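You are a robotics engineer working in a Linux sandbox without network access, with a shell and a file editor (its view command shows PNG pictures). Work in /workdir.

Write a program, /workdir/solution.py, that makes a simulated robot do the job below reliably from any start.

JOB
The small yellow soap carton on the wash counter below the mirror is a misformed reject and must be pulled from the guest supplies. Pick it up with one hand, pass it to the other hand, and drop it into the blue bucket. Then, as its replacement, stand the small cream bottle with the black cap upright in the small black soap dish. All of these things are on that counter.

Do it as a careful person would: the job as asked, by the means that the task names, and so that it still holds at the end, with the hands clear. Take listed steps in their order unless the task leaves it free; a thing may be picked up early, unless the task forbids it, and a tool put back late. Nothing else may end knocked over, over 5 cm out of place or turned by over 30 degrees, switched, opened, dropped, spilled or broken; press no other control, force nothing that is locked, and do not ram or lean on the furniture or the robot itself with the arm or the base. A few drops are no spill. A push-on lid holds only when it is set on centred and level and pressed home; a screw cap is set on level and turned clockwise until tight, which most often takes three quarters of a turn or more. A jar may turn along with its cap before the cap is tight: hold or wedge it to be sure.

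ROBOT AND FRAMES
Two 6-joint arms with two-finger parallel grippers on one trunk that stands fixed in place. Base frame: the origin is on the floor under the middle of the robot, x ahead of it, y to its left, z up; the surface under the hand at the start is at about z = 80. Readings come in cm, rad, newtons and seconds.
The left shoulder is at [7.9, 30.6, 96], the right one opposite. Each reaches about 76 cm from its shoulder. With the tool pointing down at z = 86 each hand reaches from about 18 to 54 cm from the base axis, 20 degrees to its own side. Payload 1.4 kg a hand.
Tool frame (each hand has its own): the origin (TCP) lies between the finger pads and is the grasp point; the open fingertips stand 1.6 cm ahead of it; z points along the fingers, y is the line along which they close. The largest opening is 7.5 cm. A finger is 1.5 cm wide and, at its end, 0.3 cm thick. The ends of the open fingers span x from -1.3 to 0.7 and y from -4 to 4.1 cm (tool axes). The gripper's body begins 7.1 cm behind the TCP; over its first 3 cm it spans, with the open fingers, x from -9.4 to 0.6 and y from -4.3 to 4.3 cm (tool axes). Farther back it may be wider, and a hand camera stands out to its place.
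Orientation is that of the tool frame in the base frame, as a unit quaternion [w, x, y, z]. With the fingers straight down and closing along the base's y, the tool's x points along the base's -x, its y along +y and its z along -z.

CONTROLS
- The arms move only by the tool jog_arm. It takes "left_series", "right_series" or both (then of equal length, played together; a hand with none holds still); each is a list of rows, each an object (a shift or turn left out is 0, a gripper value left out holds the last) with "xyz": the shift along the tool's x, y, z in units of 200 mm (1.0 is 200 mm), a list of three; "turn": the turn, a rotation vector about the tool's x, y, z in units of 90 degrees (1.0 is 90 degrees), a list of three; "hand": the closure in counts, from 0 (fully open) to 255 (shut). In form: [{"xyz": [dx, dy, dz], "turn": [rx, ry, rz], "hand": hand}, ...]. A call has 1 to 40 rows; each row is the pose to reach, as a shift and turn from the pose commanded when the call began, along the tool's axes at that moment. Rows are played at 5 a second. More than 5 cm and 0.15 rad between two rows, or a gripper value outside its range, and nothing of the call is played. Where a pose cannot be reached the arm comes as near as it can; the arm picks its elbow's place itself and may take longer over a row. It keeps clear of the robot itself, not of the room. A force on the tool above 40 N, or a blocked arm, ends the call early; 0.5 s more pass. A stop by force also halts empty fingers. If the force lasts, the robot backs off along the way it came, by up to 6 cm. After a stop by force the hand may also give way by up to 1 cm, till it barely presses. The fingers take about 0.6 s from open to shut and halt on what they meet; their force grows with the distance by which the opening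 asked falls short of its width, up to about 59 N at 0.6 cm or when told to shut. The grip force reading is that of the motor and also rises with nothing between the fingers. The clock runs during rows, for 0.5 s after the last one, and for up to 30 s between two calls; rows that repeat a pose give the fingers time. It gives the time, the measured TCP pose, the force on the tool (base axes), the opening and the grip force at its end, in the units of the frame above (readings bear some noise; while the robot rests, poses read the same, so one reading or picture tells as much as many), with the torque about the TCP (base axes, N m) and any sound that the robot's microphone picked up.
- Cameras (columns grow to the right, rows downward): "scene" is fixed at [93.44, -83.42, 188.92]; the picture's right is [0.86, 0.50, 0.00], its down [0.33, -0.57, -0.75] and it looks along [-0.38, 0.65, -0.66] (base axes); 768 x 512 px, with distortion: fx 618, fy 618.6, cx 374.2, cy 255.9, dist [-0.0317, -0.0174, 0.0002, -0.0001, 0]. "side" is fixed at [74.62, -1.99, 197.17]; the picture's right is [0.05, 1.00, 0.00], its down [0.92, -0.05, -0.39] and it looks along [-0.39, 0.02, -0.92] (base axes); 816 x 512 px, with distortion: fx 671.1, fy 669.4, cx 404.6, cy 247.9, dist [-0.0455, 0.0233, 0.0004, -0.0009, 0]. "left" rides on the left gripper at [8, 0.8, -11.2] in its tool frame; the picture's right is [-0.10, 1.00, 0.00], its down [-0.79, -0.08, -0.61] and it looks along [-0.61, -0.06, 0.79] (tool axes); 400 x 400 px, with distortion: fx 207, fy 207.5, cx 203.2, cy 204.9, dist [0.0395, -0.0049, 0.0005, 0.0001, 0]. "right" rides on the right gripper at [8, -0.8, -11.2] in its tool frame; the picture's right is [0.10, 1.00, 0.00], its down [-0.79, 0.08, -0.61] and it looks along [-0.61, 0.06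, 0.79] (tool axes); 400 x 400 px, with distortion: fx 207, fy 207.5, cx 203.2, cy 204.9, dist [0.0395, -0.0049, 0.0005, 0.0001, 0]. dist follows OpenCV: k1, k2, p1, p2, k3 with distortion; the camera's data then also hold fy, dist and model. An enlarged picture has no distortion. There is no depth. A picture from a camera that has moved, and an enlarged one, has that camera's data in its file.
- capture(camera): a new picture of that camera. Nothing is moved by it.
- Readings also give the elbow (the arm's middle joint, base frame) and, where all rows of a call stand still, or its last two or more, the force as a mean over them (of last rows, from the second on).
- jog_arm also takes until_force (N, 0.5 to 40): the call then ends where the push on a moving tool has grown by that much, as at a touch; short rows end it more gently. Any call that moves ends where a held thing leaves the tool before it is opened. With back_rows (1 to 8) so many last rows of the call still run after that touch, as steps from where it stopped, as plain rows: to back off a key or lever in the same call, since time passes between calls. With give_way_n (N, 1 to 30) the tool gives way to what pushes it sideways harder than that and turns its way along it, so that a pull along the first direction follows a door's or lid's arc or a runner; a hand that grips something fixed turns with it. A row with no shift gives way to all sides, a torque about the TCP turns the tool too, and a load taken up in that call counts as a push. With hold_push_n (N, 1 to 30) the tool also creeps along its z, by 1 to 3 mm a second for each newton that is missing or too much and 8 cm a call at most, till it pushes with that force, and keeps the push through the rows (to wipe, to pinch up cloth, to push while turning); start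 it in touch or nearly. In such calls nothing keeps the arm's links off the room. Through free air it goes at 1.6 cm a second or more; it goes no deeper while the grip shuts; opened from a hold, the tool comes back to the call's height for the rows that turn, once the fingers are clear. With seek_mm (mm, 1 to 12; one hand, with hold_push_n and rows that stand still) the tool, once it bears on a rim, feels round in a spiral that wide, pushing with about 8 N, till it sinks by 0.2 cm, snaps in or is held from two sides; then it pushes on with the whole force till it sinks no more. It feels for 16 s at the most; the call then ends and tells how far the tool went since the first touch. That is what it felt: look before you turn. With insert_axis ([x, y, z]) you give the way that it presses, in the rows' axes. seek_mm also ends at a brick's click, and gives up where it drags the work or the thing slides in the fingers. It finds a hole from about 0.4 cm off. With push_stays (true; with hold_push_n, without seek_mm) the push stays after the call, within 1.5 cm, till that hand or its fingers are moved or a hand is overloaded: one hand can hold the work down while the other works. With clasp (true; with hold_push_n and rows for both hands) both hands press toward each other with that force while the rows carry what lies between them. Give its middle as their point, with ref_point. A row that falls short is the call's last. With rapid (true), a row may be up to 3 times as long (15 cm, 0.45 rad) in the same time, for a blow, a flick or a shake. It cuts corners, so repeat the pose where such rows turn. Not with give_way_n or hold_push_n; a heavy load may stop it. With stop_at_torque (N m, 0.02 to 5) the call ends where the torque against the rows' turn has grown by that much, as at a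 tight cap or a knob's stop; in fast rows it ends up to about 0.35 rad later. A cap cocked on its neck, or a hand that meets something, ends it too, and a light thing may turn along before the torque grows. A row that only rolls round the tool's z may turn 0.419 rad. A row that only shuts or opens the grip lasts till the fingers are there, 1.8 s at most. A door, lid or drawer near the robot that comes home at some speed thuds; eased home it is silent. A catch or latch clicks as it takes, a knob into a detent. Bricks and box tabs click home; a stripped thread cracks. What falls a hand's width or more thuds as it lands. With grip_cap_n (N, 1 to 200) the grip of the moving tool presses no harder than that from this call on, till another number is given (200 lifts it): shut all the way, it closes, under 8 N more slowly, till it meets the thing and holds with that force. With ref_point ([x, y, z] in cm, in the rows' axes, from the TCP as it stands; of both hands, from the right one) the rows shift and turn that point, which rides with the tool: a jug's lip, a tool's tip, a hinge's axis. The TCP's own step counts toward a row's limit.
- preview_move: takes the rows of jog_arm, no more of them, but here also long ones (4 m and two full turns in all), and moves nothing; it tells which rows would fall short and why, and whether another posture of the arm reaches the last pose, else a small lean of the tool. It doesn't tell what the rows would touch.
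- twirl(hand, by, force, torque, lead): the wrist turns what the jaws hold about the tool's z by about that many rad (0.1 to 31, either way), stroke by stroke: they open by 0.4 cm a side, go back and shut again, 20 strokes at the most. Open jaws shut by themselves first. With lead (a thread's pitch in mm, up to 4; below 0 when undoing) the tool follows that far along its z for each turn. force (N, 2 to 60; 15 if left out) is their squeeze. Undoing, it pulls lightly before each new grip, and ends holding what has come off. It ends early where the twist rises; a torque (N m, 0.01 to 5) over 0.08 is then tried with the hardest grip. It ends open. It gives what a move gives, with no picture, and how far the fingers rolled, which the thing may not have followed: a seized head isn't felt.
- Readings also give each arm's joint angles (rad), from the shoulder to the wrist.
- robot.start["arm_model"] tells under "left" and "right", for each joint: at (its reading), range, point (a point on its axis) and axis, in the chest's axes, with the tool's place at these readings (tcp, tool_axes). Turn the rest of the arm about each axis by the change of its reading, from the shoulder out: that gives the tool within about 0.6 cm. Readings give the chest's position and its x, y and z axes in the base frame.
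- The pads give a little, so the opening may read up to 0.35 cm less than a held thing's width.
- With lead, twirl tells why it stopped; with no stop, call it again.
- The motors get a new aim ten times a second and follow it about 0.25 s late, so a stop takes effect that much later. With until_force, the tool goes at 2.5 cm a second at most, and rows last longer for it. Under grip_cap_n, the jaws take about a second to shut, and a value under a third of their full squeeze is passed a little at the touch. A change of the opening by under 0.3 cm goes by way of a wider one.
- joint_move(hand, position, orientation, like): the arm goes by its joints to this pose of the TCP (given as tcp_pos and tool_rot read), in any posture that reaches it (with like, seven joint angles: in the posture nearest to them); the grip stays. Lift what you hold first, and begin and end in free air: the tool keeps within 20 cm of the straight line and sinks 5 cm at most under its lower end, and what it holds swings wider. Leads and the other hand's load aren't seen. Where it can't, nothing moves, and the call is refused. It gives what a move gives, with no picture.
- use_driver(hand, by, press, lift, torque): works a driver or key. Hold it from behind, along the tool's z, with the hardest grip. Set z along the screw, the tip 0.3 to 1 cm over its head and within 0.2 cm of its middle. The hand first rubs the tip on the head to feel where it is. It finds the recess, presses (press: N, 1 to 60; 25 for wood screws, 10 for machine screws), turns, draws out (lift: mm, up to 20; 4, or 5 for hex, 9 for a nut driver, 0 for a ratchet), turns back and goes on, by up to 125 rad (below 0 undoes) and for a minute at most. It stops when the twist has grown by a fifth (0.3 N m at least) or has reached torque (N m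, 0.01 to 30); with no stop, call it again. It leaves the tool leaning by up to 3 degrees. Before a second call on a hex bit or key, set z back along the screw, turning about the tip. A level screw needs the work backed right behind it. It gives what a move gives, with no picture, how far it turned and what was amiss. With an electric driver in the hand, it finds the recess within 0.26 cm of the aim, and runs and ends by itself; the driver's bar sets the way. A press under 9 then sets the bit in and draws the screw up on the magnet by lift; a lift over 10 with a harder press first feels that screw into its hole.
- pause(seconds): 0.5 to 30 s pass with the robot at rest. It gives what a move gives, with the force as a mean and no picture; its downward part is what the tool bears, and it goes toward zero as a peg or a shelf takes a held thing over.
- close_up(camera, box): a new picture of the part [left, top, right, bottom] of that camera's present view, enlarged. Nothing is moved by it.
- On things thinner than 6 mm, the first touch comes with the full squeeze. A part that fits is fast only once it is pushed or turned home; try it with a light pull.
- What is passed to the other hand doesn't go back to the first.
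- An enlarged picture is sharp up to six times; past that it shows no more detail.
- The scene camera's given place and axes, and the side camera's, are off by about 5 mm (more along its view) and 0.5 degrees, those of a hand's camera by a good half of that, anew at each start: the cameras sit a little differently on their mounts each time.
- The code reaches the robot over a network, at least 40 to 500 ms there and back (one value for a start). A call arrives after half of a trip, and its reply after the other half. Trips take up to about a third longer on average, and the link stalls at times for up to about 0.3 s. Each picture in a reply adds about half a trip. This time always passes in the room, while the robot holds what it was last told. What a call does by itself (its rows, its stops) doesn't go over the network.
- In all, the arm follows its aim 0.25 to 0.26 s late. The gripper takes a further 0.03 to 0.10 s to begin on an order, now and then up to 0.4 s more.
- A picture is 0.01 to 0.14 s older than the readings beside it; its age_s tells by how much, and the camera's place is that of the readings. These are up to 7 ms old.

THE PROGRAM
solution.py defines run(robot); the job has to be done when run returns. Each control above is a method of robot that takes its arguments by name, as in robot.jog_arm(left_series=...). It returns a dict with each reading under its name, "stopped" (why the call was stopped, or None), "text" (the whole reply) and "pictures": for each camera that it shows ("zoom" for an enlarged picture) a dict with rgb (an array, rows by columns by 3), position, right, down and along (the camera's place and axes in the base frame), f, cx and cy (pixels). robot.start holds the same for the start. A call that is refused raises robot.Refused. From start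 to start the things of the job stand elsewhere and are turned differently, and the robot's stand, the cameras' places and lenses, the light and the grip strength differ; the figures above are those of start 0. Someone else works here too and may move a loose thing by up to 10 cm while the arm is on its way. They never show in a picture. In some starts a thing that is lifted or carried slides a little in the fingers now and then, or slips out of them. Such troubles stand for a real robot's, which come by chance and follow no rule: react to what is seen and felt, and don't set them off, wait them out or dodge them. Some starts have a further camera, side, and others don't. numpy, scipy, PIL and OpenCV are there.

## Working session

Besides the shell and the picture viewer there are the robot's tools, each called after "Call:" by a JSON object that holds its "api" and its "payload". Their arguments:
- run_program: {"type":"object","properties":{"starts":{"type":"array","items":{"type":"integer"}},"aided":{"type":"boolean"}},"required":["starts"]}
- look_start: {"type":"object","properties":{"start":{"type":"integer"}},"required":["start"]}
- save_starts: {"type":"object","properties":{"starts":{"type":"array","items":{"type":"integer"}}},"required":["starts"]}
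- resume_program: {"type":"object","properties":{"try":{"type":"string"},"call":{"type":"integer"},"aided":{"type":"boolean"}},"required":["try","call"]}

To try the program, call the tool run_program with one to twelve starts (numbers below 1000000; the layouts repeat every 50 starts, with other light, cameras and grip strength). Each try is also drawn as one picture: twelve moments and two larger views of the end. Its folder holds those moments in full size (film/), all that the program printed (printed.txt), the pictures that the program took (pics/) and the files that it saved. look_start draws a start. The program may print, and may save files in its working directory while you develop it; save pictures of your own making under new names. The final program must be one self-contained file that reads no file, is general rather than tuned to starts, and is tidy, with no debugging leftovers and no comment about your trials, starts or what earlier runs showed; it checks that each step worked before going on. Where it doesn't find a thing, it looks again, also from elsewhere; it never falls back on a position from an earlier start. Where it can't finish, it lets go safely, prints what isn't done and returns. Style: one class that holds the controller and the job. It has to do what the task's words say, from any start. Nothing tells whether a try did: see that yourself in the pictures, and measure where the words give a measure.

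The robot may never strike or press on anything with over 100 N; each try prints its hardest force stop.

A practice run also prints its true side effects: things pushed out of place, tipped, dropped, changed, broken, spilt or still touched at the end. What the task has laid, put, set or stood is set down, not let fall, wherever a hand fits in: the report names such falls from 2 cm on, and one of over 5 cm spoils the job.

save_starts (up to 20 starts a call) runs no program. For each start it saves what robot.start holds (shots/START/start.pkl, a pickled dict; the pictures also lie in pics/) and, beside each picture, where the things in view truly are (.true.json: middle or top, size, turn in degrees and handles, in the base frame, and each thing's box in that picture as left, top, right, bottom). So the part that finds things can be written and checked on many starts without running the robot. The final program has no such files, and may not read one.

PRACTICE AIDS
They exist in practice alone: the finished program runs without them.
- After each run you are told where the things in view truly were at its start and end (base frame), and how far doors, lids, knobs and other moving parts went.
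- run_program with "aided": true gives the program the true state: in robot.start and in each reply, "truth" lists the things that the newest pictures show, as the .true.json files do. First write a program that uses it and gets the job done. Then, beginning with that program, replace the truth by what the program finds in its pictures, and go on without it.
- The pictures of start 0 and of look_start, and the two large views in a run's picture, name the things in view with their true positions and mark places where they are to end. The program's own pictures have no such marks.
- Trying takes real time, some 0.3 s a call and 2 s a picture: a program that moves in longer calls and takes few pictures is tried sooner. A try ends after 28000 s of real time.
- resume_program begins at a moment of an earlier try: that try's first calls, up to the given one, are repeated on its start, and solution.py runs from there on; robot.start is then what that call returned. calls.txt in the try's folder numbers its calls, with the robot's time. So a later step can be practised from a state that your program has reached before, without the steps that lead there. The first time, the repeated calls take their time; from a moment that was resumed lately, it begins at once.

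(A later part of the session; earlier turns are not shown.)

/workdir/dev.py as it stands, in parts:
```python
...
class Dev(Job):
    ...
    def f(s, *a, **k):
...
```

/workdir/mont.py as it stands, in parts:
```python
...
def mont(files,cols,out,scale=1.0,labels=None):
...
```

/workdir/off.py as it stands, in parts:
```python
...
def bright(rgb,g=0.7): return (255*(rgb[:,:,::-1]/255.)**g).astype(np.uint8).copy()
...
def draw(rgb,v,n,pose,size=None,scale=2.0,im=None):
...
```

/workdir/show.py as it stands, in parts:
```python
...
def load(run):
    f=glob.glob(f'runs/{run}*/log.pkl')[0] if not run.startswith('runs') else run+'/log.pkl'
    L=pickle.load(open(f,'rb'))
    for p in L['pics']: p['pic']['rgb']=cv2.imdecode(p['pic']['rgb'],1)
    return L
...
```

Call:
{"api": "run_program", "payload": {"starts": [188,139,150,151,152,153,154,155,156,157,158,159], "aided": true}}

```text
start 188: the program ran to its end; ended at 170 s after 80 calls; force stops 0; side effects: none; picture: runs/036_start188/film.png
truly, at the start (base frame, cm): soap box middle [50.0, -13.3, 80.8], turned -168.0 degrees; bucket middle [64.8, 24.1, 93.2], turned 179.0 degrees; shower gel bottle middle [56.7, -10.5, 84.5], turned 1.0 degrees; soap dish top [66.1, -11.4, 80.5], turned -3.0 degrees; towel ring middle [41.0, -45.0, 67.0], turned to 0.0 degrees (shut 0.0, open 100.0); bottle cap middle [56.7, -10.5, 88.6], turned 1.0 degrees; soap dish middle [66.1, -11.4, 80.8], turned -3.0 degrees; bucket handle middle [64.9, 37.4, 103.8], turned to 93.0 degrees (shut 93.0, open -93.0)
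truly, at the end (base frame, cm): soap box middle [69.2, 19.1, 81.2], turned 132.0 degrees; bucket middle [64.8, 24.1, 93.2], turned 179.0 degrees; shower gel bottle middle [65.5, -11.3, 85.0], turned 16.0 degrees; soap dish top [66.1, -11.4, 80.5], turned -3.0 degrees; bucket handle middle [64.9, 37.4, 103.8], turned to 93.0 degrees (shut 93.0, open -93.0); towel ring middle [41.0, -45.0, 67.0], turned to 0.0 degrees (shut 0.0, open 100.0); bottle cap middle [65.5, -11.3, 89.1], turned 16.0 degrees
truly, parts that move: towel ring turns from 0 (shut) to 100 (open) degrees: 0 at the start, 0 to 0 on the way, 0 at the end; bucket handle turns from 93 (shut) to -93 (open) degrees: 93 at the start, 93 to 93 on the way, 93 at the end; right cupboard door turns from 0 (shut) to 100 (open) degrees: 0 at the start, 0 to 0 on the way, 0 at the end; basin stopper slides from 0 (shut) to 13 (open) mm: 13 at the start, 13 to 13 on the way, 13 at the end
END 170.2 passed True discarded True placed True pics 44 F 11

start 139: the program ran to its end; ended at 203 s after 97 calls; force stops 0; side effects: none; picture: runs/036_start139/film.png
truly, at the start (base frame, cm): soap box middle [48.6, -18.8, 80.8], turned 19.0 degrees; bucket middle [61.8, 18.8, 93.2], turned -89.0 degrees; shower gel bottle middle [63.8, -11.4, 84.5], turned 164.0 degrees; soap dish top [52.5, -34.4, 80.5], turned 158.0 degrees; soap dish middle [52.5, -34.4, 80.8], turned 158.0 degrees; bucket handle middle [48.5, 18.5, 103.8], turned to 93.0 degrees (shut 93.0, open -93.0); towel ring middle [41.0, -50.0, 67.0], turned to 0.0 degrees (shut 0.0, open 100.0); bottle cap middle [63.8, -11.4, 88.6], turned 164.0 degrees
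truly, at the end (base frame, cm): soap box middle [67.7, 21.4, 81.2], turned 6.0 degrees; bucket middle [61.8, 18.8, 93.2], turned -89.0 degrees; shower gel bottle middle [52.3, -34.6, 85.0], turned 164.0 degrees; soap dish top [52.5, -34.4, 80.5], turned 158.0 degrees; bottle cap middle [52.3, -34.6, 89.1], turned 164.0 degrees; soap dish middle [52.5, -34.4, 80.8], turned 158.0 degrees; bucket handle middle [48.5, 18.5, 103.8], turned to 93.0 degrees (shut 93.0, open -93.0); towel ring middle [41.0, -50.0, 67.0], turned to 0.0 degrees (shut 0.0, open 100.0)
truly, parts that move: bucket handle turns from 93 (shut) to -93 (open) degrees: 93 at the start, 93 to 93 on the way, 93 at the end; towel ring turns from 0 (shut) to 100 (open) degrees: 0 at the start, 0 to 0 on the way, 0 at the end; right cupboard door turns from 0 (shut) to 100 (open) degrees: 0 at the start, 0 to 0 on the way, 0 at the end
END 203.2 passed True discarded True placed True pics 51 F 10

start 150: the program ran to its end; ended at 206 s after 106 calls; force stops 0; side effects: none; picture: runs/036_start150/film.png
truly, at the start (base frame, cm): soap box middle [46.9, -5.3, 80.8], turned -72.0 degrees; bucket middle [49.9, 17.9, 93.2], turned -179.0 degrees; shower gel bottle middle [53.0, -12.6, 84.5], turned -174.0 degrees; soap dish top [47.6, -28.8, 80.5], turned 114.0 degrees; soap dish middle [47.6, -28.8, 80.8], turned 114.0 degrees; bucket handle middle [49.6, 31.2, 103.8], turned to 93.0 degrees (shut 93.0, open -93.0); bottle cap middle [53.0, -12.6, 88.6], turned -174.0 degrees; towel ring middle [31.0, -45.0, 67.0], turned to 0.0 degrees (shut 0.0, open 100.0); squeegee middle [70.3, 51.8, 81.2], turned 90.0 degrees; top drawer middle [58.2, 45.2, 58.0], slid to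 0.0 (shut 0.0, open 38.0); cleaning cloth middle [78.6, -39.5, 81.8], its own corners [[77.1, -31.4, 80.7], [78.5, -43.7, 81.4], [78.6, -38.8, 83.1], [78.0, -34.6, 80.9]], 35% lying open; round tray middle [79.2, -39.5, 81.5], turned -90.0 degrees; sponge middle [79.0, 44.0, 81.6]
truly, at the end (base frame, cm): soap box middle [43.1, 17.1, 82.5], turned 8.0 degrees; bucket middle [49.9, 17.9, 93.2], turned -179.0 degrees; shower gel bottle middle [47.7, -29.1, 85.0], turned -175.0 degrees; soap dish top [47.6, -28.8, 80.5], turned 114.0 degrees; bottle cap middle [47.7, -29.1, 89.1], turned -175.0 degrees; bucket handle middle [49.6, 31.2, 103.8], turned to 93.0 degrees (shut 93.0, open -93.0); soap dish middle [47.6, -28.8, 80.8], turned 114.0 degrees; towel ring middle [31.0, -45.0, 67.0], turned to 0.0 degrees (shut 0.0, open 100.0)
truly, parts that move: bucket handle turns from 93 (shut) to -93 (open) degrees: 93 at the start, 93 to 93 on the way, 93 at the end; towel ring turns from 0 (shut) to 100 (open) degrees: 0 at the start, 0 to 0 on the way, 0 at the end; top drawer slides from 0 (shut) to 380 (open) mm: 0 at the start, 0 to 0 on the way, 0 at the end; right cupboard door turns from 0 (shut) to 100 (open) degrees: 0 at the start, 0 to 0 on the way, 0 at the end
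END 206.1 passed True discarded True placed True pics 54 F 11

start 151: the program ran to its end; ended at 198 s after 104 calls; force stops 0; side effects: none; picture: runs/036_start151/film.png
truly, at the start (base frame, cm): soap box middle [54.5, -4.5, 80.8], turned -57.0 degrees; bucket middle [52.3, 17.4, 93.2], turned 175.0 degrees; shower gel bottle middle [65.1, -9.9, 84.5], turned -145.0 degrees; soap dish top [47.2, -33.3, 80.5], turned -132.0 degrees; soap dish middle [47.2, -33.3, 80.8], turned -132.0 degrees; bucket handle middle [53.5, 30.6, 103.8], turned to 93.0 degrees (shut 93.0, open -93.0); towel ring middle [36.0, -50.0, 67.0], turned to 0.0 degrees (shut 0.0, open 100.0); bottle cap middle [65.1, -9.9, 88.6], turned -145.0 degrees; squeegee middle [75.3, 46.8, 81.2], turned 90.0 degrees; top drawer middle [63.2, 40.2, 58.0], slid to 0.0 (shut 0.0, open 38.0)
truly, at the end (base frame, cm): soap box middle [46.1, 16.0, 81.2], turned -27.0 degrees; bucket middle [52.3, 17.4, 93.2], turned 175.0 degrees; shower gel bottle middle [48.0, -33.2, 85.0], turned -144.0 degrees; soap dish top [47.2, -33.3, 80.5], turned -132.0 degrees; bottle cap middle [48.0, -33.2, 89.1], turned -144.0 degrees; soap dish middle [47.2, -33.3, 80.8], turned -132.0 degrees; bucket handle middle [53.4, 30.6, 103.8], turned to 93.0 degrees (shut 93.0, open -93.0); towel ring middle [36.0, -50.0, 67.0], turned to 0.0 degrees (shut 0.0, open 100.0)
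truly, parts that move: bucket handle turns from 93 (shut) to -93 (open) degrees: 93 at the start, 93 to 93 on the way, 93 at the end; towel ring turns from 0 (shut) to 100 (open) degrees: 0 at the start, 0 to 0 on the way, 0 at the end; top drawer slides from 0 (shut) to 380 (open) mm: 0 at the start, 0 to 0 on the way, 0 at the end; basin stopper slides from 0 (shut) to 13 (open) mm: 13 at the start, 13 to 13 on the way, 13 at the end
END 197.9 passed True discarded True placed True pics 53 F 8

start 152: the program ran to its end; ended at 194 s after 99 calls; force stops 0; side effects: none; picture: runs/036_start152/film.png
truly, at the start (base frame, cm): soap box middle [49.0, 2.3, 80.8], turned -174.0 degrees; bucket middle [56.9, 21.8, 93.2], turned 97.0 degrees; shower gel bottle middle [58.5, -0.4, 84.5], turned 68.0 degrees; soap dish top [61.4, -30.5, 80.5], turned -3.0 degrees; soap dish middle [61.4, -30.5, 80.8], turned -3.0 degrees; towel ring middle [36.0, -40.0, 67.0], turned to 0.0 degrees (shut 0.0, open 100.0); bottle cap middle [58.5, -0.4, 88.6], turned 68.0 degrees; squeegee middle [75.3, 56.8, 81.2], turned 90.0 degrees; bucket handle middle [70.1, 23.3, 103.8], turned to 93.0 degrees (shut 93.0, open -93.0); top drawer middle [63.2, 50.2, 58.0], slid to 0.0 (shut 0.0, open 38.0); cleaning cloth middle [83.6, -34.5, 81.8], its own corners [[82.1, -26.4, 80.7], [83.5, -38.7, 81.4], [83.6, -33.8, 83.1], [83.0, -29.6, 80.9]], 35% lying open
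truly, at the end (base frame, cm): soap box middle [51.8, 24.1, 83.4], turned -39.0 degrees; bucket middle [56.9, 21.8, 93.2], turned 97.0 degrees; shower gel bottle middle [61.4, -30.1, 85.0], turned 73.0 degrees; soap dish top [61.4, -30.5, 80.5], turned -3.0 degrees; bottle cap middle [61.4, -30.1, 89.1], turned 73.0 degrees; soap dish middle [61.4, -30.5, 80.8], turned -3.0 degrees; towel ring middle [36.0, -40.0, 67.0], turned to 0.0 degrees (shut 0.0, open 100.0)
truly, parts that move: towel ring turns from 0 (shut) to 100 (open) degrees: 0 at the start, 0 to 0 on the way, 0 at the end; bucket handle turns from 93 (shut) to -93 (open) degrees: 93 at the start, 93 to 93 on the way, 93 at the end; top drawer slides from 0 (shut) to 380 (open) mm: 0 at the start, 0 to 0 on the way, 0 at the end; right cupboard door turns from 0 (shut) to 100 (open) degrees: 0 at the start, 0 to 0 on the way, 0 at the end
END 193.8 passed True discarded True placed True pics 54 F 12

start 153: the program ran to its end; ended at 537 s after 207 calls; force stops 0; side effects: none; picture: runs/036_start153/film.png
truly, at the start (base frame, cm): soap box middle [54.3, -8.9, 80.8], turned 91.0 degrees; bucket middle [60.6, 20.2, 93.2], turned 84.0 degrees; shower gel bottle middle [64.1, -0.6, 84.5], turned -107.0 degrees; soap dish top [57.2, -34.2, 80.5], turned -59.0 degrees; soap dish middle [57.2, -34.2, 80.8], turned -59.0 degrees; towel ring middle [36.0, -45.0, 67.0], turned to 0.0 degrees (shut 0.0, open 100.0); bottle cap middle [64.1, -0.6, 88.6], turned -107.0 degrees
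truly, at the end (base frame, cm): soap box middle [54.5, 18.2, 81.2], turned -169.0 degrees; bucket middle [60.6, 20.2, 93.2], turned 84.0 degrees; shower gel bottle middle [57.2, -34.1, 85.0], turned -28.0 degrees; soap dish top [57.2, -34.2, 80.5], turned -59.0 degrees; bottle cap middle [57.2, -34.1, 89.1], turned -28.0 degrees; soap dish middle [57.2, -34.2, 80.8], turned -59.0 degrees; towel ring middle [36.0, -45.0, 67.0], turned to 0.0 degrees (shut 0.0, open 100.0)
truly, parts that move: towel ring turns from 0 (shut) to 100 (open) degrees: 0 at the start, 0 to 0 on the way, 0 at the end; bucket handle turns from 93 (shut) to -93 (open) degrees: 93 at the start, 93 to 93 on the way, 93 at the end; right cupboard door turns from 0 (shut) to 100 (open) degrees: 0 at the start, 0 to 0 on the way, 0 at the end; basin stopper slides from 0 (shut) to 13 (open) mm: 13 at the start, 13 to 13 on the way, 13 at the end
Setback: the right hand does not see the bottle where it was
Setback: the bottle slipped out of the right hand
END 537.2 passed True discarded True placed True pics 100 F 14

start 154: the program ran to its end; ended at 225 s after 110 calls; force stops 0; side effects: none; picture: runs/036_start154/film.png
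truly, at the start (base frame, cm): soap box middle [43.8, -12.1, 80.8], turned -143.0 degrees; bucket middle [58.0, 16.3, 93.2], turned 178.0 degrees; shower gel bottle middle [60.9, -10.3, 84.5], turned 27.0 degrees; soap dish top [56.8, -33.6, 80.5], turned -75.0 degrees; soap dish middle [56.8, -33.6, 80.8], turned -75.0 degrees; towel ring middle [36.0, -45.0, 67.0], turned to 0.0 degrees (shut 0.0, open 100.0); bottle cap middle [60.9, -10.3, 88.6], turned 27.0 degrees; bucket handle middle [58.4, 29.6, 103.8], turned to 93.0 degrees (shut 93.0, open -93.0)
truly, at the end (base frame, cm): soap box middle [64.2, 17.3, 82.5], turned 174.0 degrees; bucket middle [58.0, 16.3, 93.2], turned 178.0 degrees; shower gel bottle middle [56.7, -34.0, 85.0], turned 27.0 degrees; soap dish top [56.8, -33.6, 80.5], turned -75.0 degrees; bottle cap middle [56.7, -34.0, 89.1], turned 27.0 degrees; soap dish middle [56.8, -33.6, 80.8], turned -75.0 degrees; bucket handle middle [58.4, 29.6, 103.8], turned to 93.0 degrees (shut 93.0, open -93.0); towel ring middle [36.0, -45.0, 67.0], turned to 0.0 degrees (shut 0.0, open 100.0)
truly, parts that move: towel ring turns from 0 (shut) to 100 (open) degrees: 0 at the start, 0 to 0 on the way, 0 at the end; bucket handle turns from 93 (shut) to -93 (open) degrees: 93 at the start, 93 to 93 on the way, 93 at the end; right cupboard door turns from 0 (shut) to 100 (open) degrees: 0 at the start, 0 to 0 on the way, 0 at the end; basin stopper slides from 0 (shut) to 13 (open) mm: 13 at the start, 13 to 13 on the way, 13 at the end
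Setback: the right hand does not see the carton where it was
END 225.4 passed True discarded True placed True pics 58 F 12

start 155: the program ran to its end; ended at 291 s after 144 calls; force stops 0; side effects: none; picture: runs/036_start155/film.png
truly, at the start (base frame, cm): soap box middle [54.4, -4.4, 80.8], turned 51.0 degrees; bucket middle [54.5, 24.1, 93.2], turned -17.0 degrees; shower gel bottle middle [50.0, 2.4, 84.5], turned -76.0 degrees; soap dish top [58.8, -19.3, 80.5], turned 78.0 degrees; soap dish middle [58.8, -19.3, 80.8], turned 78.0 degrees; towel ring middle [36.0, -40.0, 67.0], turned to 0.0 degrees (shut 0.0, open 100.0); bottle cap middle [50.0, 2.4, 88.6], turned -76.0 degrees; bucket handle middle [50.7, 11.4, 103.8], turned to 93.0 degrees (shut 93.0, open -93.0); squeegee middle [75.3, 56.8, 81.2], turned 90.0 degrees; top drawer middle [63.2, 50.2, 58.0], slid to 0.0 (shut 0.0, open 38.0); cleaning cloth middle [83.6, -34.5, 81.8], its own corners [[82.1, -26.4, 80.7], [83.5, -38.7, 81.4], [83.6, -33.8, 83.1], [83.0, -29.6, 80.9]], 35% lying open
truly, at the end (base frame, cm): soap box middle [55.1, 28.7, 81.2], turned 26.0 degrees; bucket middle [54.5, 24.1, 93.2], turned -17.0 degrees; shower gel bottle middle [58.8, -18.9, 85.0], turned -75.0 degrees; soap dish top [58.8, -19.3, 80.5], turned 78.0 degrees; bottle cap middle [58.8, -18.9, 89.1], turned -75.0 degrees; soap dish middle [58.8, -19.3, 80.8], turned 78.0 degrees; towel ring middle [36.0, -40.0, 67.0], turned to 0.0 degrees (shut 0.0, open 100.0); bucket handle middle [50.7, 11.4, 103.8], turned to 93.0 degrees (shut 93.0, open -93.0)
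truly, parts that move: towel ring turns from 0 (shut) to 100 (open) degrees: 0 at the start, 0 to 0 on the way, 0 at the end; bucket handle turns from 93 (shut) to -93 (open) degrees: 93 at the start, 93 to 93 on the way, 93 at the end; top drawer slides from 0 (shut) to 380 (open) mm: 0 at the start, 0 to 0 on the way, 0 at the end; right cupboard door turns from 0 (shut) to 100 (open) degrees: 0 at the start, 0 to 0 on the way, 0 at the end
Setback: the carton slipped out of the right hand
Setback: the left hand shut to 2.6 cm on the carton
END 291.2 passed True discarded True placed True pics 68 F 11

start 156: the program ran to its end; ended at 183 s after 94 calls; force stops 0; side effects: none; picture: runs/036_start156/film.png
truly, at the start (base frame, cm): soap box middle [50.9, -1.5, 80.8], turned 40.0 degrees; bucket middle [51.1, 22.1, 93.2], turned 90.0 degrees; shower gel bottle middle [61.1, 2.5, 84.5], turned 17.0 degrees; soap dish top [56.9, -35.0, 80.5], turned -123.0 degrees; soap dish middle [56.9, -35.0, 80.8], turned -123.0 degrees; towel ring middle [36.0, -45.0, 67.0], turned to 0.0 degrees (shut 0.0, open 100.0); bucket handle middle [64.4, 22.1, 103.8], turned to 93.0 degrees (shut 93.0, open -93.0); squeegee middle [75.3, 51.8, 81.2], turned 90.0 degrees; bottle cap middle [61.1, 2.5, 88.6], turned 17.0 degrees; top drawer middle [63.2, 45.2, 58.0], slid to 0.0 (shut 0.0, open 38.0)
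truly, at the end (base frame, cm): soap box middle [54.4, 27.0, 81.2], turned 18.0 degrees; bucket middle [51.1, 22.1, 93.2], turned 90.0 degrees; shower gel bottle middle [56.8, -35.6, 85.0], turned 12.0 degrees; soap dish top [56.9, -35.0, 80.5], turned -123.0 degrees; bottle cap middle [56.8, -35.6, 89.1], turned 12.0 degrees; soap dish middle [56.9, -35.0, 80.8], turned -123.0 degrees; towel ring middle [36.0, -45.0, 67.0], turned to 0.0 degrees (shut 0.0, open 100.0); bucket handle middle [64.4, 22.1, 103.8], turned to 93.0 degrees (shut 93.0, open -93.0)
truly, parts that move: towel ring turns from 0 (shut) to 100 (open) degrees: 0 at the start, 0 to 0 on the way, 0 at the end; bucket handle turns from 93 (shut) to -93 (open) degrees: 93 at the start, 93 to 93 on the way, 93 at the end; top drawer slides from 0 (shut) to 380 (open) mm: 0 at the start, 0 to 0 on the way, 0 at the end; right cupboard door turns from 0 (shut) to 100 (open) degrees: 0 at the start, 0 to 0 on the way, 0 at the end; basin stopper slides from 0 (shut) to 13 (open) mm: 13 at the start, 13 to 13 on the way, 13 at the end
END 182.9 passed True discarded True placed True pics 51 F 11

start 157: the program ran to its end; ended at 217 s after 107 calls; force stops 0; side effects: none; picture: runs/036_start157/film.png
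truly, at the start (base frame, cm): soap box middle [43.1, 1.7, 80.8], turned -106.0 degrees; bucket middle [53.8, 21.8, 93.2], turned -89.0 degrees; shower gel bottle middle [61.3, -8.6, 84.5], turned -23.0 degrees; soap dish top [48.0, -26.2, 80.5], turned -108.0 degrees; soap dish middle [48.0, -26.2, 80.8], turned -108.0 degrees; bucket handle middle [40.5, 21.6, 103.8], turned to 93.0 degrees (shut 93.0, open -93.0); towel ring middle [31.0, -40.0, 67.0], turned to 0.0 degrees (shut 0.0, open 100.0); bottle cap middle [61.3, -8.6, 88.6], turned -23.0 degrees; squeegee middle [70.3, 56.8, 81.2], turned 90.0 degrees; top drawer middle [58.2, 50.2, 58.0], slid to 0.0 (shut 0.0, open 38.0); cleaning cloth middle [78.6, -34.5, 81.8], its own corners [[77.1, -26.4, 80.7], [78.5, -38.7, 81.4], [78.6, -33.8, 83.1], [78.0, -29.6, 80.9]], 35% lying open; round tray middle [79.2, -34.5, 81.5], turned -90.0 degrees; sponge middle [79.0, 49.0, 81.6]
truly, at the end (base frame, cm): soap box middle [49.1, 22.3, 83.4], turned -59.0 degrees; bucket middle [53.7, 21.9, 93.2], turned -89.0 degrees; shower gel bottle middle [48.0, -26.3, 85.0], turned -27.0 degrees; soap dish top [48.0, -26.2, 80.5], turned -108.0 degrees; bottle cap middle [48.0, -26.3, 89.1], turned -27.0 degrees; bucket handle middle [40.5, 21.6, 103.8], turned to 93.0 degrees (shut 93.0, open -93.0); soap dish middle [48.0, -26.2, 80.8], turned -108.0 degrees; towel ring middle [31.0, -40.0, 67.0], turned to 0.0 degrees (shut 0.0, open 100.0)
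truly, parts that move: bucket handle turns from 93 (shut) to -93 (open) degrees: 93 at the start, 93 to 93 on the way, 93 at the end; towel ring turns from 0 (shut) to 100 (open) degrees: 0 at the start, 0 to 0 on the way, 0 at the end; top drawer slides from 0 (shut) to 380 (open) mm: 0 at the start, 0 to 0 on the way, 0 at the end; right cupboard door turns from 0 (shut) to 100 (open) degrees: 0 at the start, 0 to 0 on the way, 0 at the end; basin stopper slides from 0 (shut) to 13 (open) mm: 13 at the start, 13 to 13 on the way, 13 at the end
END 217.0 passed True discarded True placed True pics 52 F 9

start 158: the program ran to its end; ended at 235 s after 103 calls; force stops 0; side effects: none; picture: runs/036_start158/film.png
truly, at the start (base frame, cm): soap box middle [52.2, -7.7, 80.8], turned -153.0 degrees; bucket middle [60.6, 20.2, 93.2], turned 99.0 degrees; shower gel bottle middle [64.8, -4.3, 84.5], turned 106.0 degrees; soap dish top [46.3, -23.0, 80.5], turned 132.0 degrees; soap dish middle [46.3, -23.0, 80.8], turned 132.0 degrees; towel ring middle [36.0, -45.0, 67.0], turned to 0.0 degrees (shut 0.0, open 100.0); bottle cap middle [64.8, -4.3, 88.6], turned 106.0 degrees
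truly, at the end (base frame, cm): soap box middle [54.3, 19.4, 81.2], turned 64.0 degrees; bucket middle [60.6, 20.2, 93.2], turned 99.0 degrees; shower gel bottle middle [46.8, -23.2, 85.0], turned 106.0 degrees; soap dish top [46.3, -23.0, 80.5], turned 132.0 degrees; bottle cap middle [46.8, -23.2, 89.1], turned 106.0 degrees; soap dish middle [46.3, -23.0, 80.8], turned 132.0 degrees; towel ring middle [36.0, -45.0, 67.0], turned to 0.0 degrees (shut 0.0, open 100.0)
truly, parts that move: towel ring turns from 0 (shut) to 100 (open) degrees: 0 at the start, 0 to 0 on the way, 0 at the end; bucket handle turns from 93 (shut) to -93 (open) degrees: 93 at the start, 93 to 93 on the way, 93 at the end; right cupboard door turns from 0 (shut) to 100 (open) degrees: 0 at the start, 0 to 0 on the way, 0 at the end; basin stopper slides from 0 (shut) to 13 (open) mm: 13 at the start, 13 to 13 on the way, 13 at the end
Setback: the right hand does not see the carton where it was
END 234.9 passed True discarded True placed True pics 56 F 12

start 159: the program ran to its end; ended at 184 s after 95 calls; force stops 0; side effects: none; picture: runs/036_start159/film.png
truly, at the start (base frame, cm): soap box middle [50.1, -19.2, 80.8], turned 92.0 degrees; bucket middle [64.0, 20.1, 93.2], turned 177.0 degrees; shower gel bottle middle [71.7, -5.7, 84.5], turned -108.0 degrees; soap dish top [57.4, -31.8, 80.5], turned -121.0 degrees; soap dish middle [57.4, -31.8, 80.8], turned -121.0 degrees; towel ring middle [41.0, -45.0, 67.0], turned to 0.0 degrees (shut 0.0, open 100.0); bucket handle middle [64.7, 33.4, 103.8], turned to 93.0 degrees (shut 93.0, open -93.0); bottle cap middle [71.7, -5.7, 88.6], turned -108.0 degrees
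truly, at the end (base frame, cm): soap box middle [60.6, 20.5, 83.4], turned 78.0 degrees; bucket middle [64.0, 20.1, 93.2], turned 177.0 degrees; shower gel bottle middle [57.5, -31.9, 85.0], turned -108.0 degrees; soap dish top [57.4, -31.8, 80.5], turned -121.0 degrees; bottle cap middle [57.5, -31.9, 89.1], turned -108.0 degrees; soap dish middle [57.4, -31.8, 80.8], turned -121.0 degrees; bucket handle middle [64.7, 33.4, 103.8], turned to 93.0 degrees (shut 93.0, open -93.0); towel ring middle [41.0, -45.0, 67.0], turned to 0.0 degrees (shut 0.0, open 100.0)
truly, parts that move: towel ring turns from 0 (shut) to 100 (open) degrees: 0 at the start, 0 to 0 on the way, 0 at the end; bucket handle turns from 93 (shut) to -93 (open) degrees: 93 at the start, 93 to 93 on the way, 93 at the end; right cupboard door turns from 0 (shut) to 100 (open) degrees: 0 at the start, 0 to 0 on the way, 0 at the end; basin stopper slides from 0 (shut) to 13 (open) mm: 13 at the start, 13 to 13 on the way, 13 at the end
END 184.1 passed True discarded True placed True pics 52 F 10
```

```bash
cd /workdir; cat tr.sh; ./tr.sh 036_start155 40 200 | grep -v "  fit #.* left carton" | cut -c1-190 | head -90
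```

```text
#!/bin/bash
# ./tr.sh RUN_START [from] [to]: compact trace
grep -v -E "detect #[0-9]+ (scene|side)|^ *[0-9.]+ (find|inspect|close_in)|  gap" runs/$1*/trace.txt | awk -v a=${2:-0} -v b=${3:-9999} '$1>=a && $1<=b' | sed -E "s/array\(//g; s/\), 'z',/ z/; s/ +/ /g; s/\[ /[/g" | cut -c1-135
 41.7 move right at [53.99 -6.29 81.43] off [-0.04 0.08 -0.13] 0.6 F [-4.6 -1.6 0.8]
 41.7 fit #18 right carton 0.69 [54.82 -4.76 80.49] err [0.42 -0.36 -0.31] swing [-2.8 2.7 -0. ]
 41.7 grasp right carton ([54.8 , -4.78, 80.5 ] z [-0.04, 0.02, 1. ])) 4.2
 47.6 reply stopped in row 11 (right hand): the held thing left the tool; the commanded pose is now the measured one None 7.49 1.13
 47.6 move right at [53.99 -6.34 86.82] off [-0.16 -0.14 -0.68] 0.6 F [2.4 0.6 0.8]
 47.6 !! the carton slipped out of the right hand
 47.6 open right 7.5
 54.1 move right at [53.93 -6.3 92.83] off [-0.06 0.04 -0.49] 0.5 F [1. 0.9 -2.3]
 54.1 travel left ([24.53, 40.49, 104.23] z [0.43, 0. , -0.9 ]))
 54.1 travel right ([32.53, -33.51, 104.23] z [0.41, 0.15, -0.9 ]))
 60.2 detect #21 right carton 0.70 [58.29 -5.71 80.72] err [3.79 -0.51 -0.08] swing [-0.1 1. -0. ]
 60.2 pick carton
 60.2 travel left ([24.53, 40.49, 104.23] z [0.43, 0. , -0.9 ]))
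 60.2 open right 7.5
 60.2 travel right ([54.03, -8.3 , 89.15] z [0.41, 0.65, -0.64]))
 69.0 detect #24 right carton 0.94 [55.02 -5.86 80.82] err [0.52 -0.66 0.02] swing [0. -3. -0.]
 69.0 align right 
 69.0 astray {'left': [-1.13, 1.41, 1.74]), 'right': [-1.13, 1.41, 1.74])}
 73.0 move right at [55.03 -7.29 84.54] off [-0.05 0.06 -0.09] 0.4 F [0.2 -0.3 1.6]
 73.0 fit #25 right carton 0.72 [55.82 -5.42 80.62] err [1.32 -0.22 -0.18] swing [1.3 -1.6 -0. ]
 75.3 move right at [54.77 -6.93 81.31] off [-0.05 0.09 -0.03] 0.2 F [-1. -0.5 2.3]
 75.3 fit #26 right carton 0.66 [55.54 -5.35 80.38] err [1.04 -0.15 -0.42] swing [-2.9 2.1 0. ]
 75.3 grasp right carton ([55.53, -5.36, 80.39] z [-0.04, 0.03, 1. ])) 4.2
 81.3 move right at [54.42 -7.05 86.29] off [-0.37 -0.14 -1.03] 1.6 F [0.4 0.5 -3.2]
 81.3 fit #27 right carton 0.76 [55.17 -5.74 85.42] err [1.07 -0.34 -0.28] swing [-0.9 0.3 -0. ]
 81.3 fit #27 right carton 0.76 [55.17 -5.76 85.42] err [1.07 -0.36 -0.28] swing [-0.9 0.2 -0. ]
 81.3 grip [-0.2 0.06 1.73] [-1. -125. -0.] true [-0.33 1.14 1.33] tilt 2
 81.3 hand_over
 81.3 align left 
 81.3 astray {'left': [-1.13, 1.41, 1.74]), 'right': [-1.13, 1.41, 1.74])}
 81.3 travel left ([25.13, 40.59, 104.26] z [0.43, 0. , -0.9 ]))
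 81.3 travel right ([47.05, -15.47, 90.13] z [0.02, 0.87, -0.49]))
 88.7 fit #28 right carton 0.97 [47.33 -13.89 89.8 ] err [1.13 -0.99 -1.4 ] swing [0.1 -0.6 -0.1]
 88.7 grip [-0.21 -0. 1.76] [-1. -126. -1.] true [-1.56 1.54 1.89] tilt 19
 88.7 open left 4.6
 90.1 travel left ([38.47, -8.75, 92.04] z [0.9 , -0.39, -0.21]))
 101.6 short 0.6
 103.4 move left at [38.41 -8.69 91.66] off [-0.05 0.06 -0.38] 0.7 F [-0.6 1.7 -0.4]
 103.4 fit #29 left carton 0.77 [47.76 -14.31 88.89] err [1.56 -1.41 -2.31] swing [3.1 5.5 -0. ]
 103.4 fit #29 left carton 0.68 [47.49 -14.29 88.71] err [1.29 -1.39 -2.49] swing [3.9 4.3 -0. ]
 103.4 fit #29 left carton 0.60 [45.55 -14.41 89.44] err [-0.65 -1.51 -1.76] swing [2.6 -0.5 0. ]
 103.4 fit #29 left carton 0.21 [47.37 -14.44 93.73] err [1.17 -1.54 2.53] swing [-0.3 0.3 -0. ]
 103.4 fit #29 left carton 0.23 [47.14 -17.76 91.86] err [0.94 -4.86 0.66] swing [0.2 -1.6 -0. ]
 103.4 fit #29 left carton 0.16 [48.13 -11.97 93.59] err [1.93 0.93 2.39] swing [1.7 -1. 0. ]
 103.4 fit #29 left carton 0.60 [45.81 -14.32 89.27] err [-0.39 -1.42 -1.93] swing [2.7 0.4 -0. ]
 103.4 fit #29 left carton 0.60 [45.73 -14.33 89.17] err [-0.47 -1.43 -2.03] swing [2.6 0.6 -0. ]
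 103.4 fit #29 left carton 0.60 [45.74 -14.31 89.42] err [-0.46 -1.41 -1.78] swing [2.6 -0.2 0. ]
 103.4 fit #29 left carton 0.19 [48.41 -14.54 93.98] err [2.21 -1.64 2.78] swing [-1.3 -0.3 0. ]
 103.4 fit #29 left carton 0.20 [48.35 -18.2 93.5 ] err [2.15 -5.3 2.3 ] swing [0.8 2.2 -0. ]
 103.4 fit #29 left carton 0.16 [47.92 -12.06 93.8 ] err [1.72 0.84 2.6 ] swing [-0.5 0. -0. ]
 103.4 fit #29 left carton 0.18 [46.61 -13.01 86.87] err [0.41 -0.11 -4.33] swing [1.4 1.1 0. ]
 103.4 fit #29 left carton 0.29 [47.21 -17.22 84.14] err [1.01 -4.32 -7.06] swing [1.5 0.8 0. ]
 103.4 fit #29 left carton 0.23 [46.73 -9.76 87.18] err [0.53 3.14 -4.02] swing [-2.8 -1.2 0. ]
 103.4 fit #29 left carton 0.52 [44.26 -14.42 89.56] err [-1.94 -1.52 -1.64] swing [2.2 -0.2 -0. ]
 103.4 fit #29 left carton 0.73 [47.42 -14.26 88.98] err [1.22 -1.36 -2.22] swing [2.8 -4.6 0. ]
 103.4 fit #29 left carton 0.72 [47.6 -14.22 88.92] err [1.4 -1.32 -2.28] swing [3.6 0.5 -0. ]
 103.4 fit #29 left carton 0.76 [48.08 -14.26 89.06] err [1.88 -1.36 -2.14] swing [2.5 -5.5 0. ]
 103.4 fit #29 left carton 0.76 [48.22 -14.3 89.17] err [2.02 -1.4 -2.03] swing [2.2 -5.7 0. ]
 103.4 fit #29 left carton 0.57 [51.17 -14.06 88.53] err [4.97 -1.16 -2.67] swing [2.8 -8.9 0. ]
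 103.4 fit #29 left carton 0.75 [48. -14.26 88.98] err [1.8 -1.36 -2.22] swing [-0.2 -0.4 -0. ]
 103.4 fit #29 left carton 0.75 [47.99 -14.26 88.98] err [1.79 -1.36 -2.22] swing [-0.2 -0.4 -0. ]
 103.4 align left 
 103.4 astray {'left': [-0.56, 1.07, 0.9 ]), 'right': [-1.13, 1.41, 1.74])}
 108.3 move left at [38.51 -8.98 92.34] off [-0.03 -0.2 0.26] 0.5 F [-2.2 2. 3.3]
 110.1 move left at [38.61 -8.78 92.09] off [0.07 0. 0.01] 0.3 F [-0.6 -1.3 2.2]
 110.1 fit #30 left carton 0.74 [47.53 -13.89 89.79] err [1.23 -0.99 -1.51] swing [1.6 -4.6 0. ]
 112.2 move left at [38.63 -8.78 92.11] off [-0.04 -0.04 0.04] 0.4 F [-0.8 -0.2 1.7]
 112.2 fit #31 left carton 0.70 [47.81 -13.96 89.76] err [1.51 -1.06 -1.54] swing [0.9 -3.5 0. ]
 115.3 move left at [44.02 -10.88 91.12] off [-0.04 0.15 0.27] 0.5 F [-1.7 0.9 3. ]
 117.1 move left at [44.11 -11.01 90.55] off [0.05 0.02 -0.3 ] 0.7 F [-1.4 2.3 2.6]
 118.9 move left at [44.09 -11.06 90.9 ] off [0.03 -0.03 0.05] 0.4 F [0.3 0.6 -0.1]
 118.9 fit #32 left carton 0.64 [47.77 -14.24 89.91] err [1.47 -1.34 -1.39] swing [3.9 -0.2 0. ]
 121.4 move left at [47.33 -12.85 90.3 ] off [-0.09 -0.03 0.03] 0.3 F [-2.9 1.8 1.7]
 121.4 fit #33 left carton 0.69 [47.78 -14.18 89.87] err [1.48 -1.28 -1.43] swing [1.4 0. -0. ]
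 121.4 grasp left carton ([47.78, -14.18, 89.87] z [-0.07, -0.3 , 0.95])) 1.7
 123.9 !! the left hand shut to 2.6 cm on the carton
 123.9 open left 4.6
 129.4 move left at [38.58 -8.83 92.11] off [0.04 -0.05 0.03] 0.6 F [2.4 -2.3 -2.5]
 129.4 hand_over
 129.4 align left 
 129.4 astray {'left': [-1.13, 1.41, 1.74]), 'right': [-1.13, 1.41, 1.74])}
 129.4 travel left ([25.13, 40.59, 104.26] z [0.43, 0. , -0.9 ]))
 141.3 travel right ([49.4 , -16.62, 90.18] z [0.43, 0.89, -0.17]))
 148.4 fit #34 right carton 0.96 [50.1 -15.03 89.96] err [-0. -1.23 -0.84] swing [-0. 0.2 0.2]
 148.4 grip [-0.02 0.01 1.73] [-1. -125. -0.] true [-0.37 1.1 2.68] tilt 52
 148.4 open left 4.6
 148.4 travel left ([47.08, -8.57, 97.68] z [0.39, -0.56, -0.73]))
 159.0 fit #35 left carton 0.74 [50.85 -14.57 89.18] err [0.75 -0.77 -1.62] swing [2.3 -1. -0. ]
 159.0 fit #35 left carton 0.73 [50.62 -14.47 89.34] err [0.52 -0.67 -1.46] swing [1.5 0.8 0. ]
 159.0 fit #35 left carton 0.76 [50.88 -14.6 89.19] err [0.78 -0.8 -1.61] swing [-0.7 -2.5 0. ]
```

```bash
cd /workdir && export OMP_NUM_THREADS=1 && python - <<'E'
from show import *
L=load('runs/036_start155')
ims=[];lab=[]
for i in (28,29,32,33,34):
    p=L['pics'][i];f=[f for f in L['fits'] if f['index']==i][-1]
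    im=cv2.resize(bright(p['pic']['rgb']),None,fx=1.6,fy=1.6,interpolation=cv2.INTER_CUBIC)
    draw(p['pic']['rgb'],f['lens'],'carton',f['pose'],None,1.6,im)
    ims.append(im[40:520,80:560]);lab.append(f'{i} {p["cam"]} {f["score"]:.2f}')
mont(ims,3,'v/m1.png',1,lab)
E
./tr.sh 036_start155 159 185 | grep -v "fit #35" | head -30; grep -n "jog" runs/036_start155/calls.txt | sed -n 1,3p | cut -c1-200
```

```text
 159.0 align left 
 159.0 astray {'left': [-0.07, 1.8 , 0.89]), 'right': [-1.13, 1.41, 1.74])}
 164.5 move left at [47.01 -8.67 97.55] off [-0.05 -0.01 -0.09] 0.2 F [1.1 -0.4 0.4]
 164.5 fit #36 left carton 0.77 [50.19 -15.08 89.75] err [0.09 -1.28 -0.95] swing [1.4 -1.4 0. ]
 167.6 move left at [49.25 -11.88 93.19] off [-0.17 0.02 -0.2 ] 0.5 F [-4.9 3.8 -1.1]
 169.4 move left at [49.7 -12.09 93.59] off [0.28 -0.19 0.2 ] 0.9 F [0.5 -1.1 0.9]
 171.2 move left at [49.08 -11.78 92.93] off [-0.34 0.12 -0.46] 1.1 F [3. -2.6 -0.3]
 171.2 fit #37 left carton 0.81 [50.07 -15.41 89.79] err [-0.03 -1.51 -0.91] swing [2.8 3.9 0. ]
 173.3 move left at [49.3 -12.18 93.59] off [-0.01 0.06 0.17] 0.3 F [-6.2 4. -1.8]
 173.3 fit #38 left carton 0.72 [49.92 -15.45 89.79] err [-0.18 -1.55 -0.91] swing [-0.1 0.1 0. ]
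 175.9 move left at [50.59 -14.29 90.88] off [-0.05 0.14 0.23] 0.1 F [-4.8 4.1 -0.2]
 177.7 move left at [50.96 -14.75 90.92] off [0.32 -0.32 0.27] 1.0 F [-2. 2.4 0.2]
 179.5 move left at [50.57 -14.19 90.03] off [-0.07 0.24 -0.62] 0.9 F [3.5 -3.2 0.7]
 179.5 fit #39 left carton 0.80 [50.22 -15.49 89.73] err [0.12 -1.59 -0.97] swing [0.1 -0.1 -0. ]
 181.6 move left at [50.86 -14.44 90.96] off [-0.08 0.04 0.36] 0.2 F [-6.9 3.7 -1.8]
 183.4 move left at [51.14 -14.56 90.69] off [0.2 -0.08 0.09] 0.3 F [-6.8 4.3 -0.2]
 183.4 fit #40 left carton 0.80 [50.32 -15.53 89.68] err [0.22 -1.63 -0.92] swing [-0.7 1.3 0. ]
 183.4 grasp left carton ([50.31, -15.54, 89.68] z [0.28, -0.72, 0.63])) 1.7
3:3 4.6 s jog_arm
9:9 13.7 s jog_arm
13:13 21.4 s jog_arm
```

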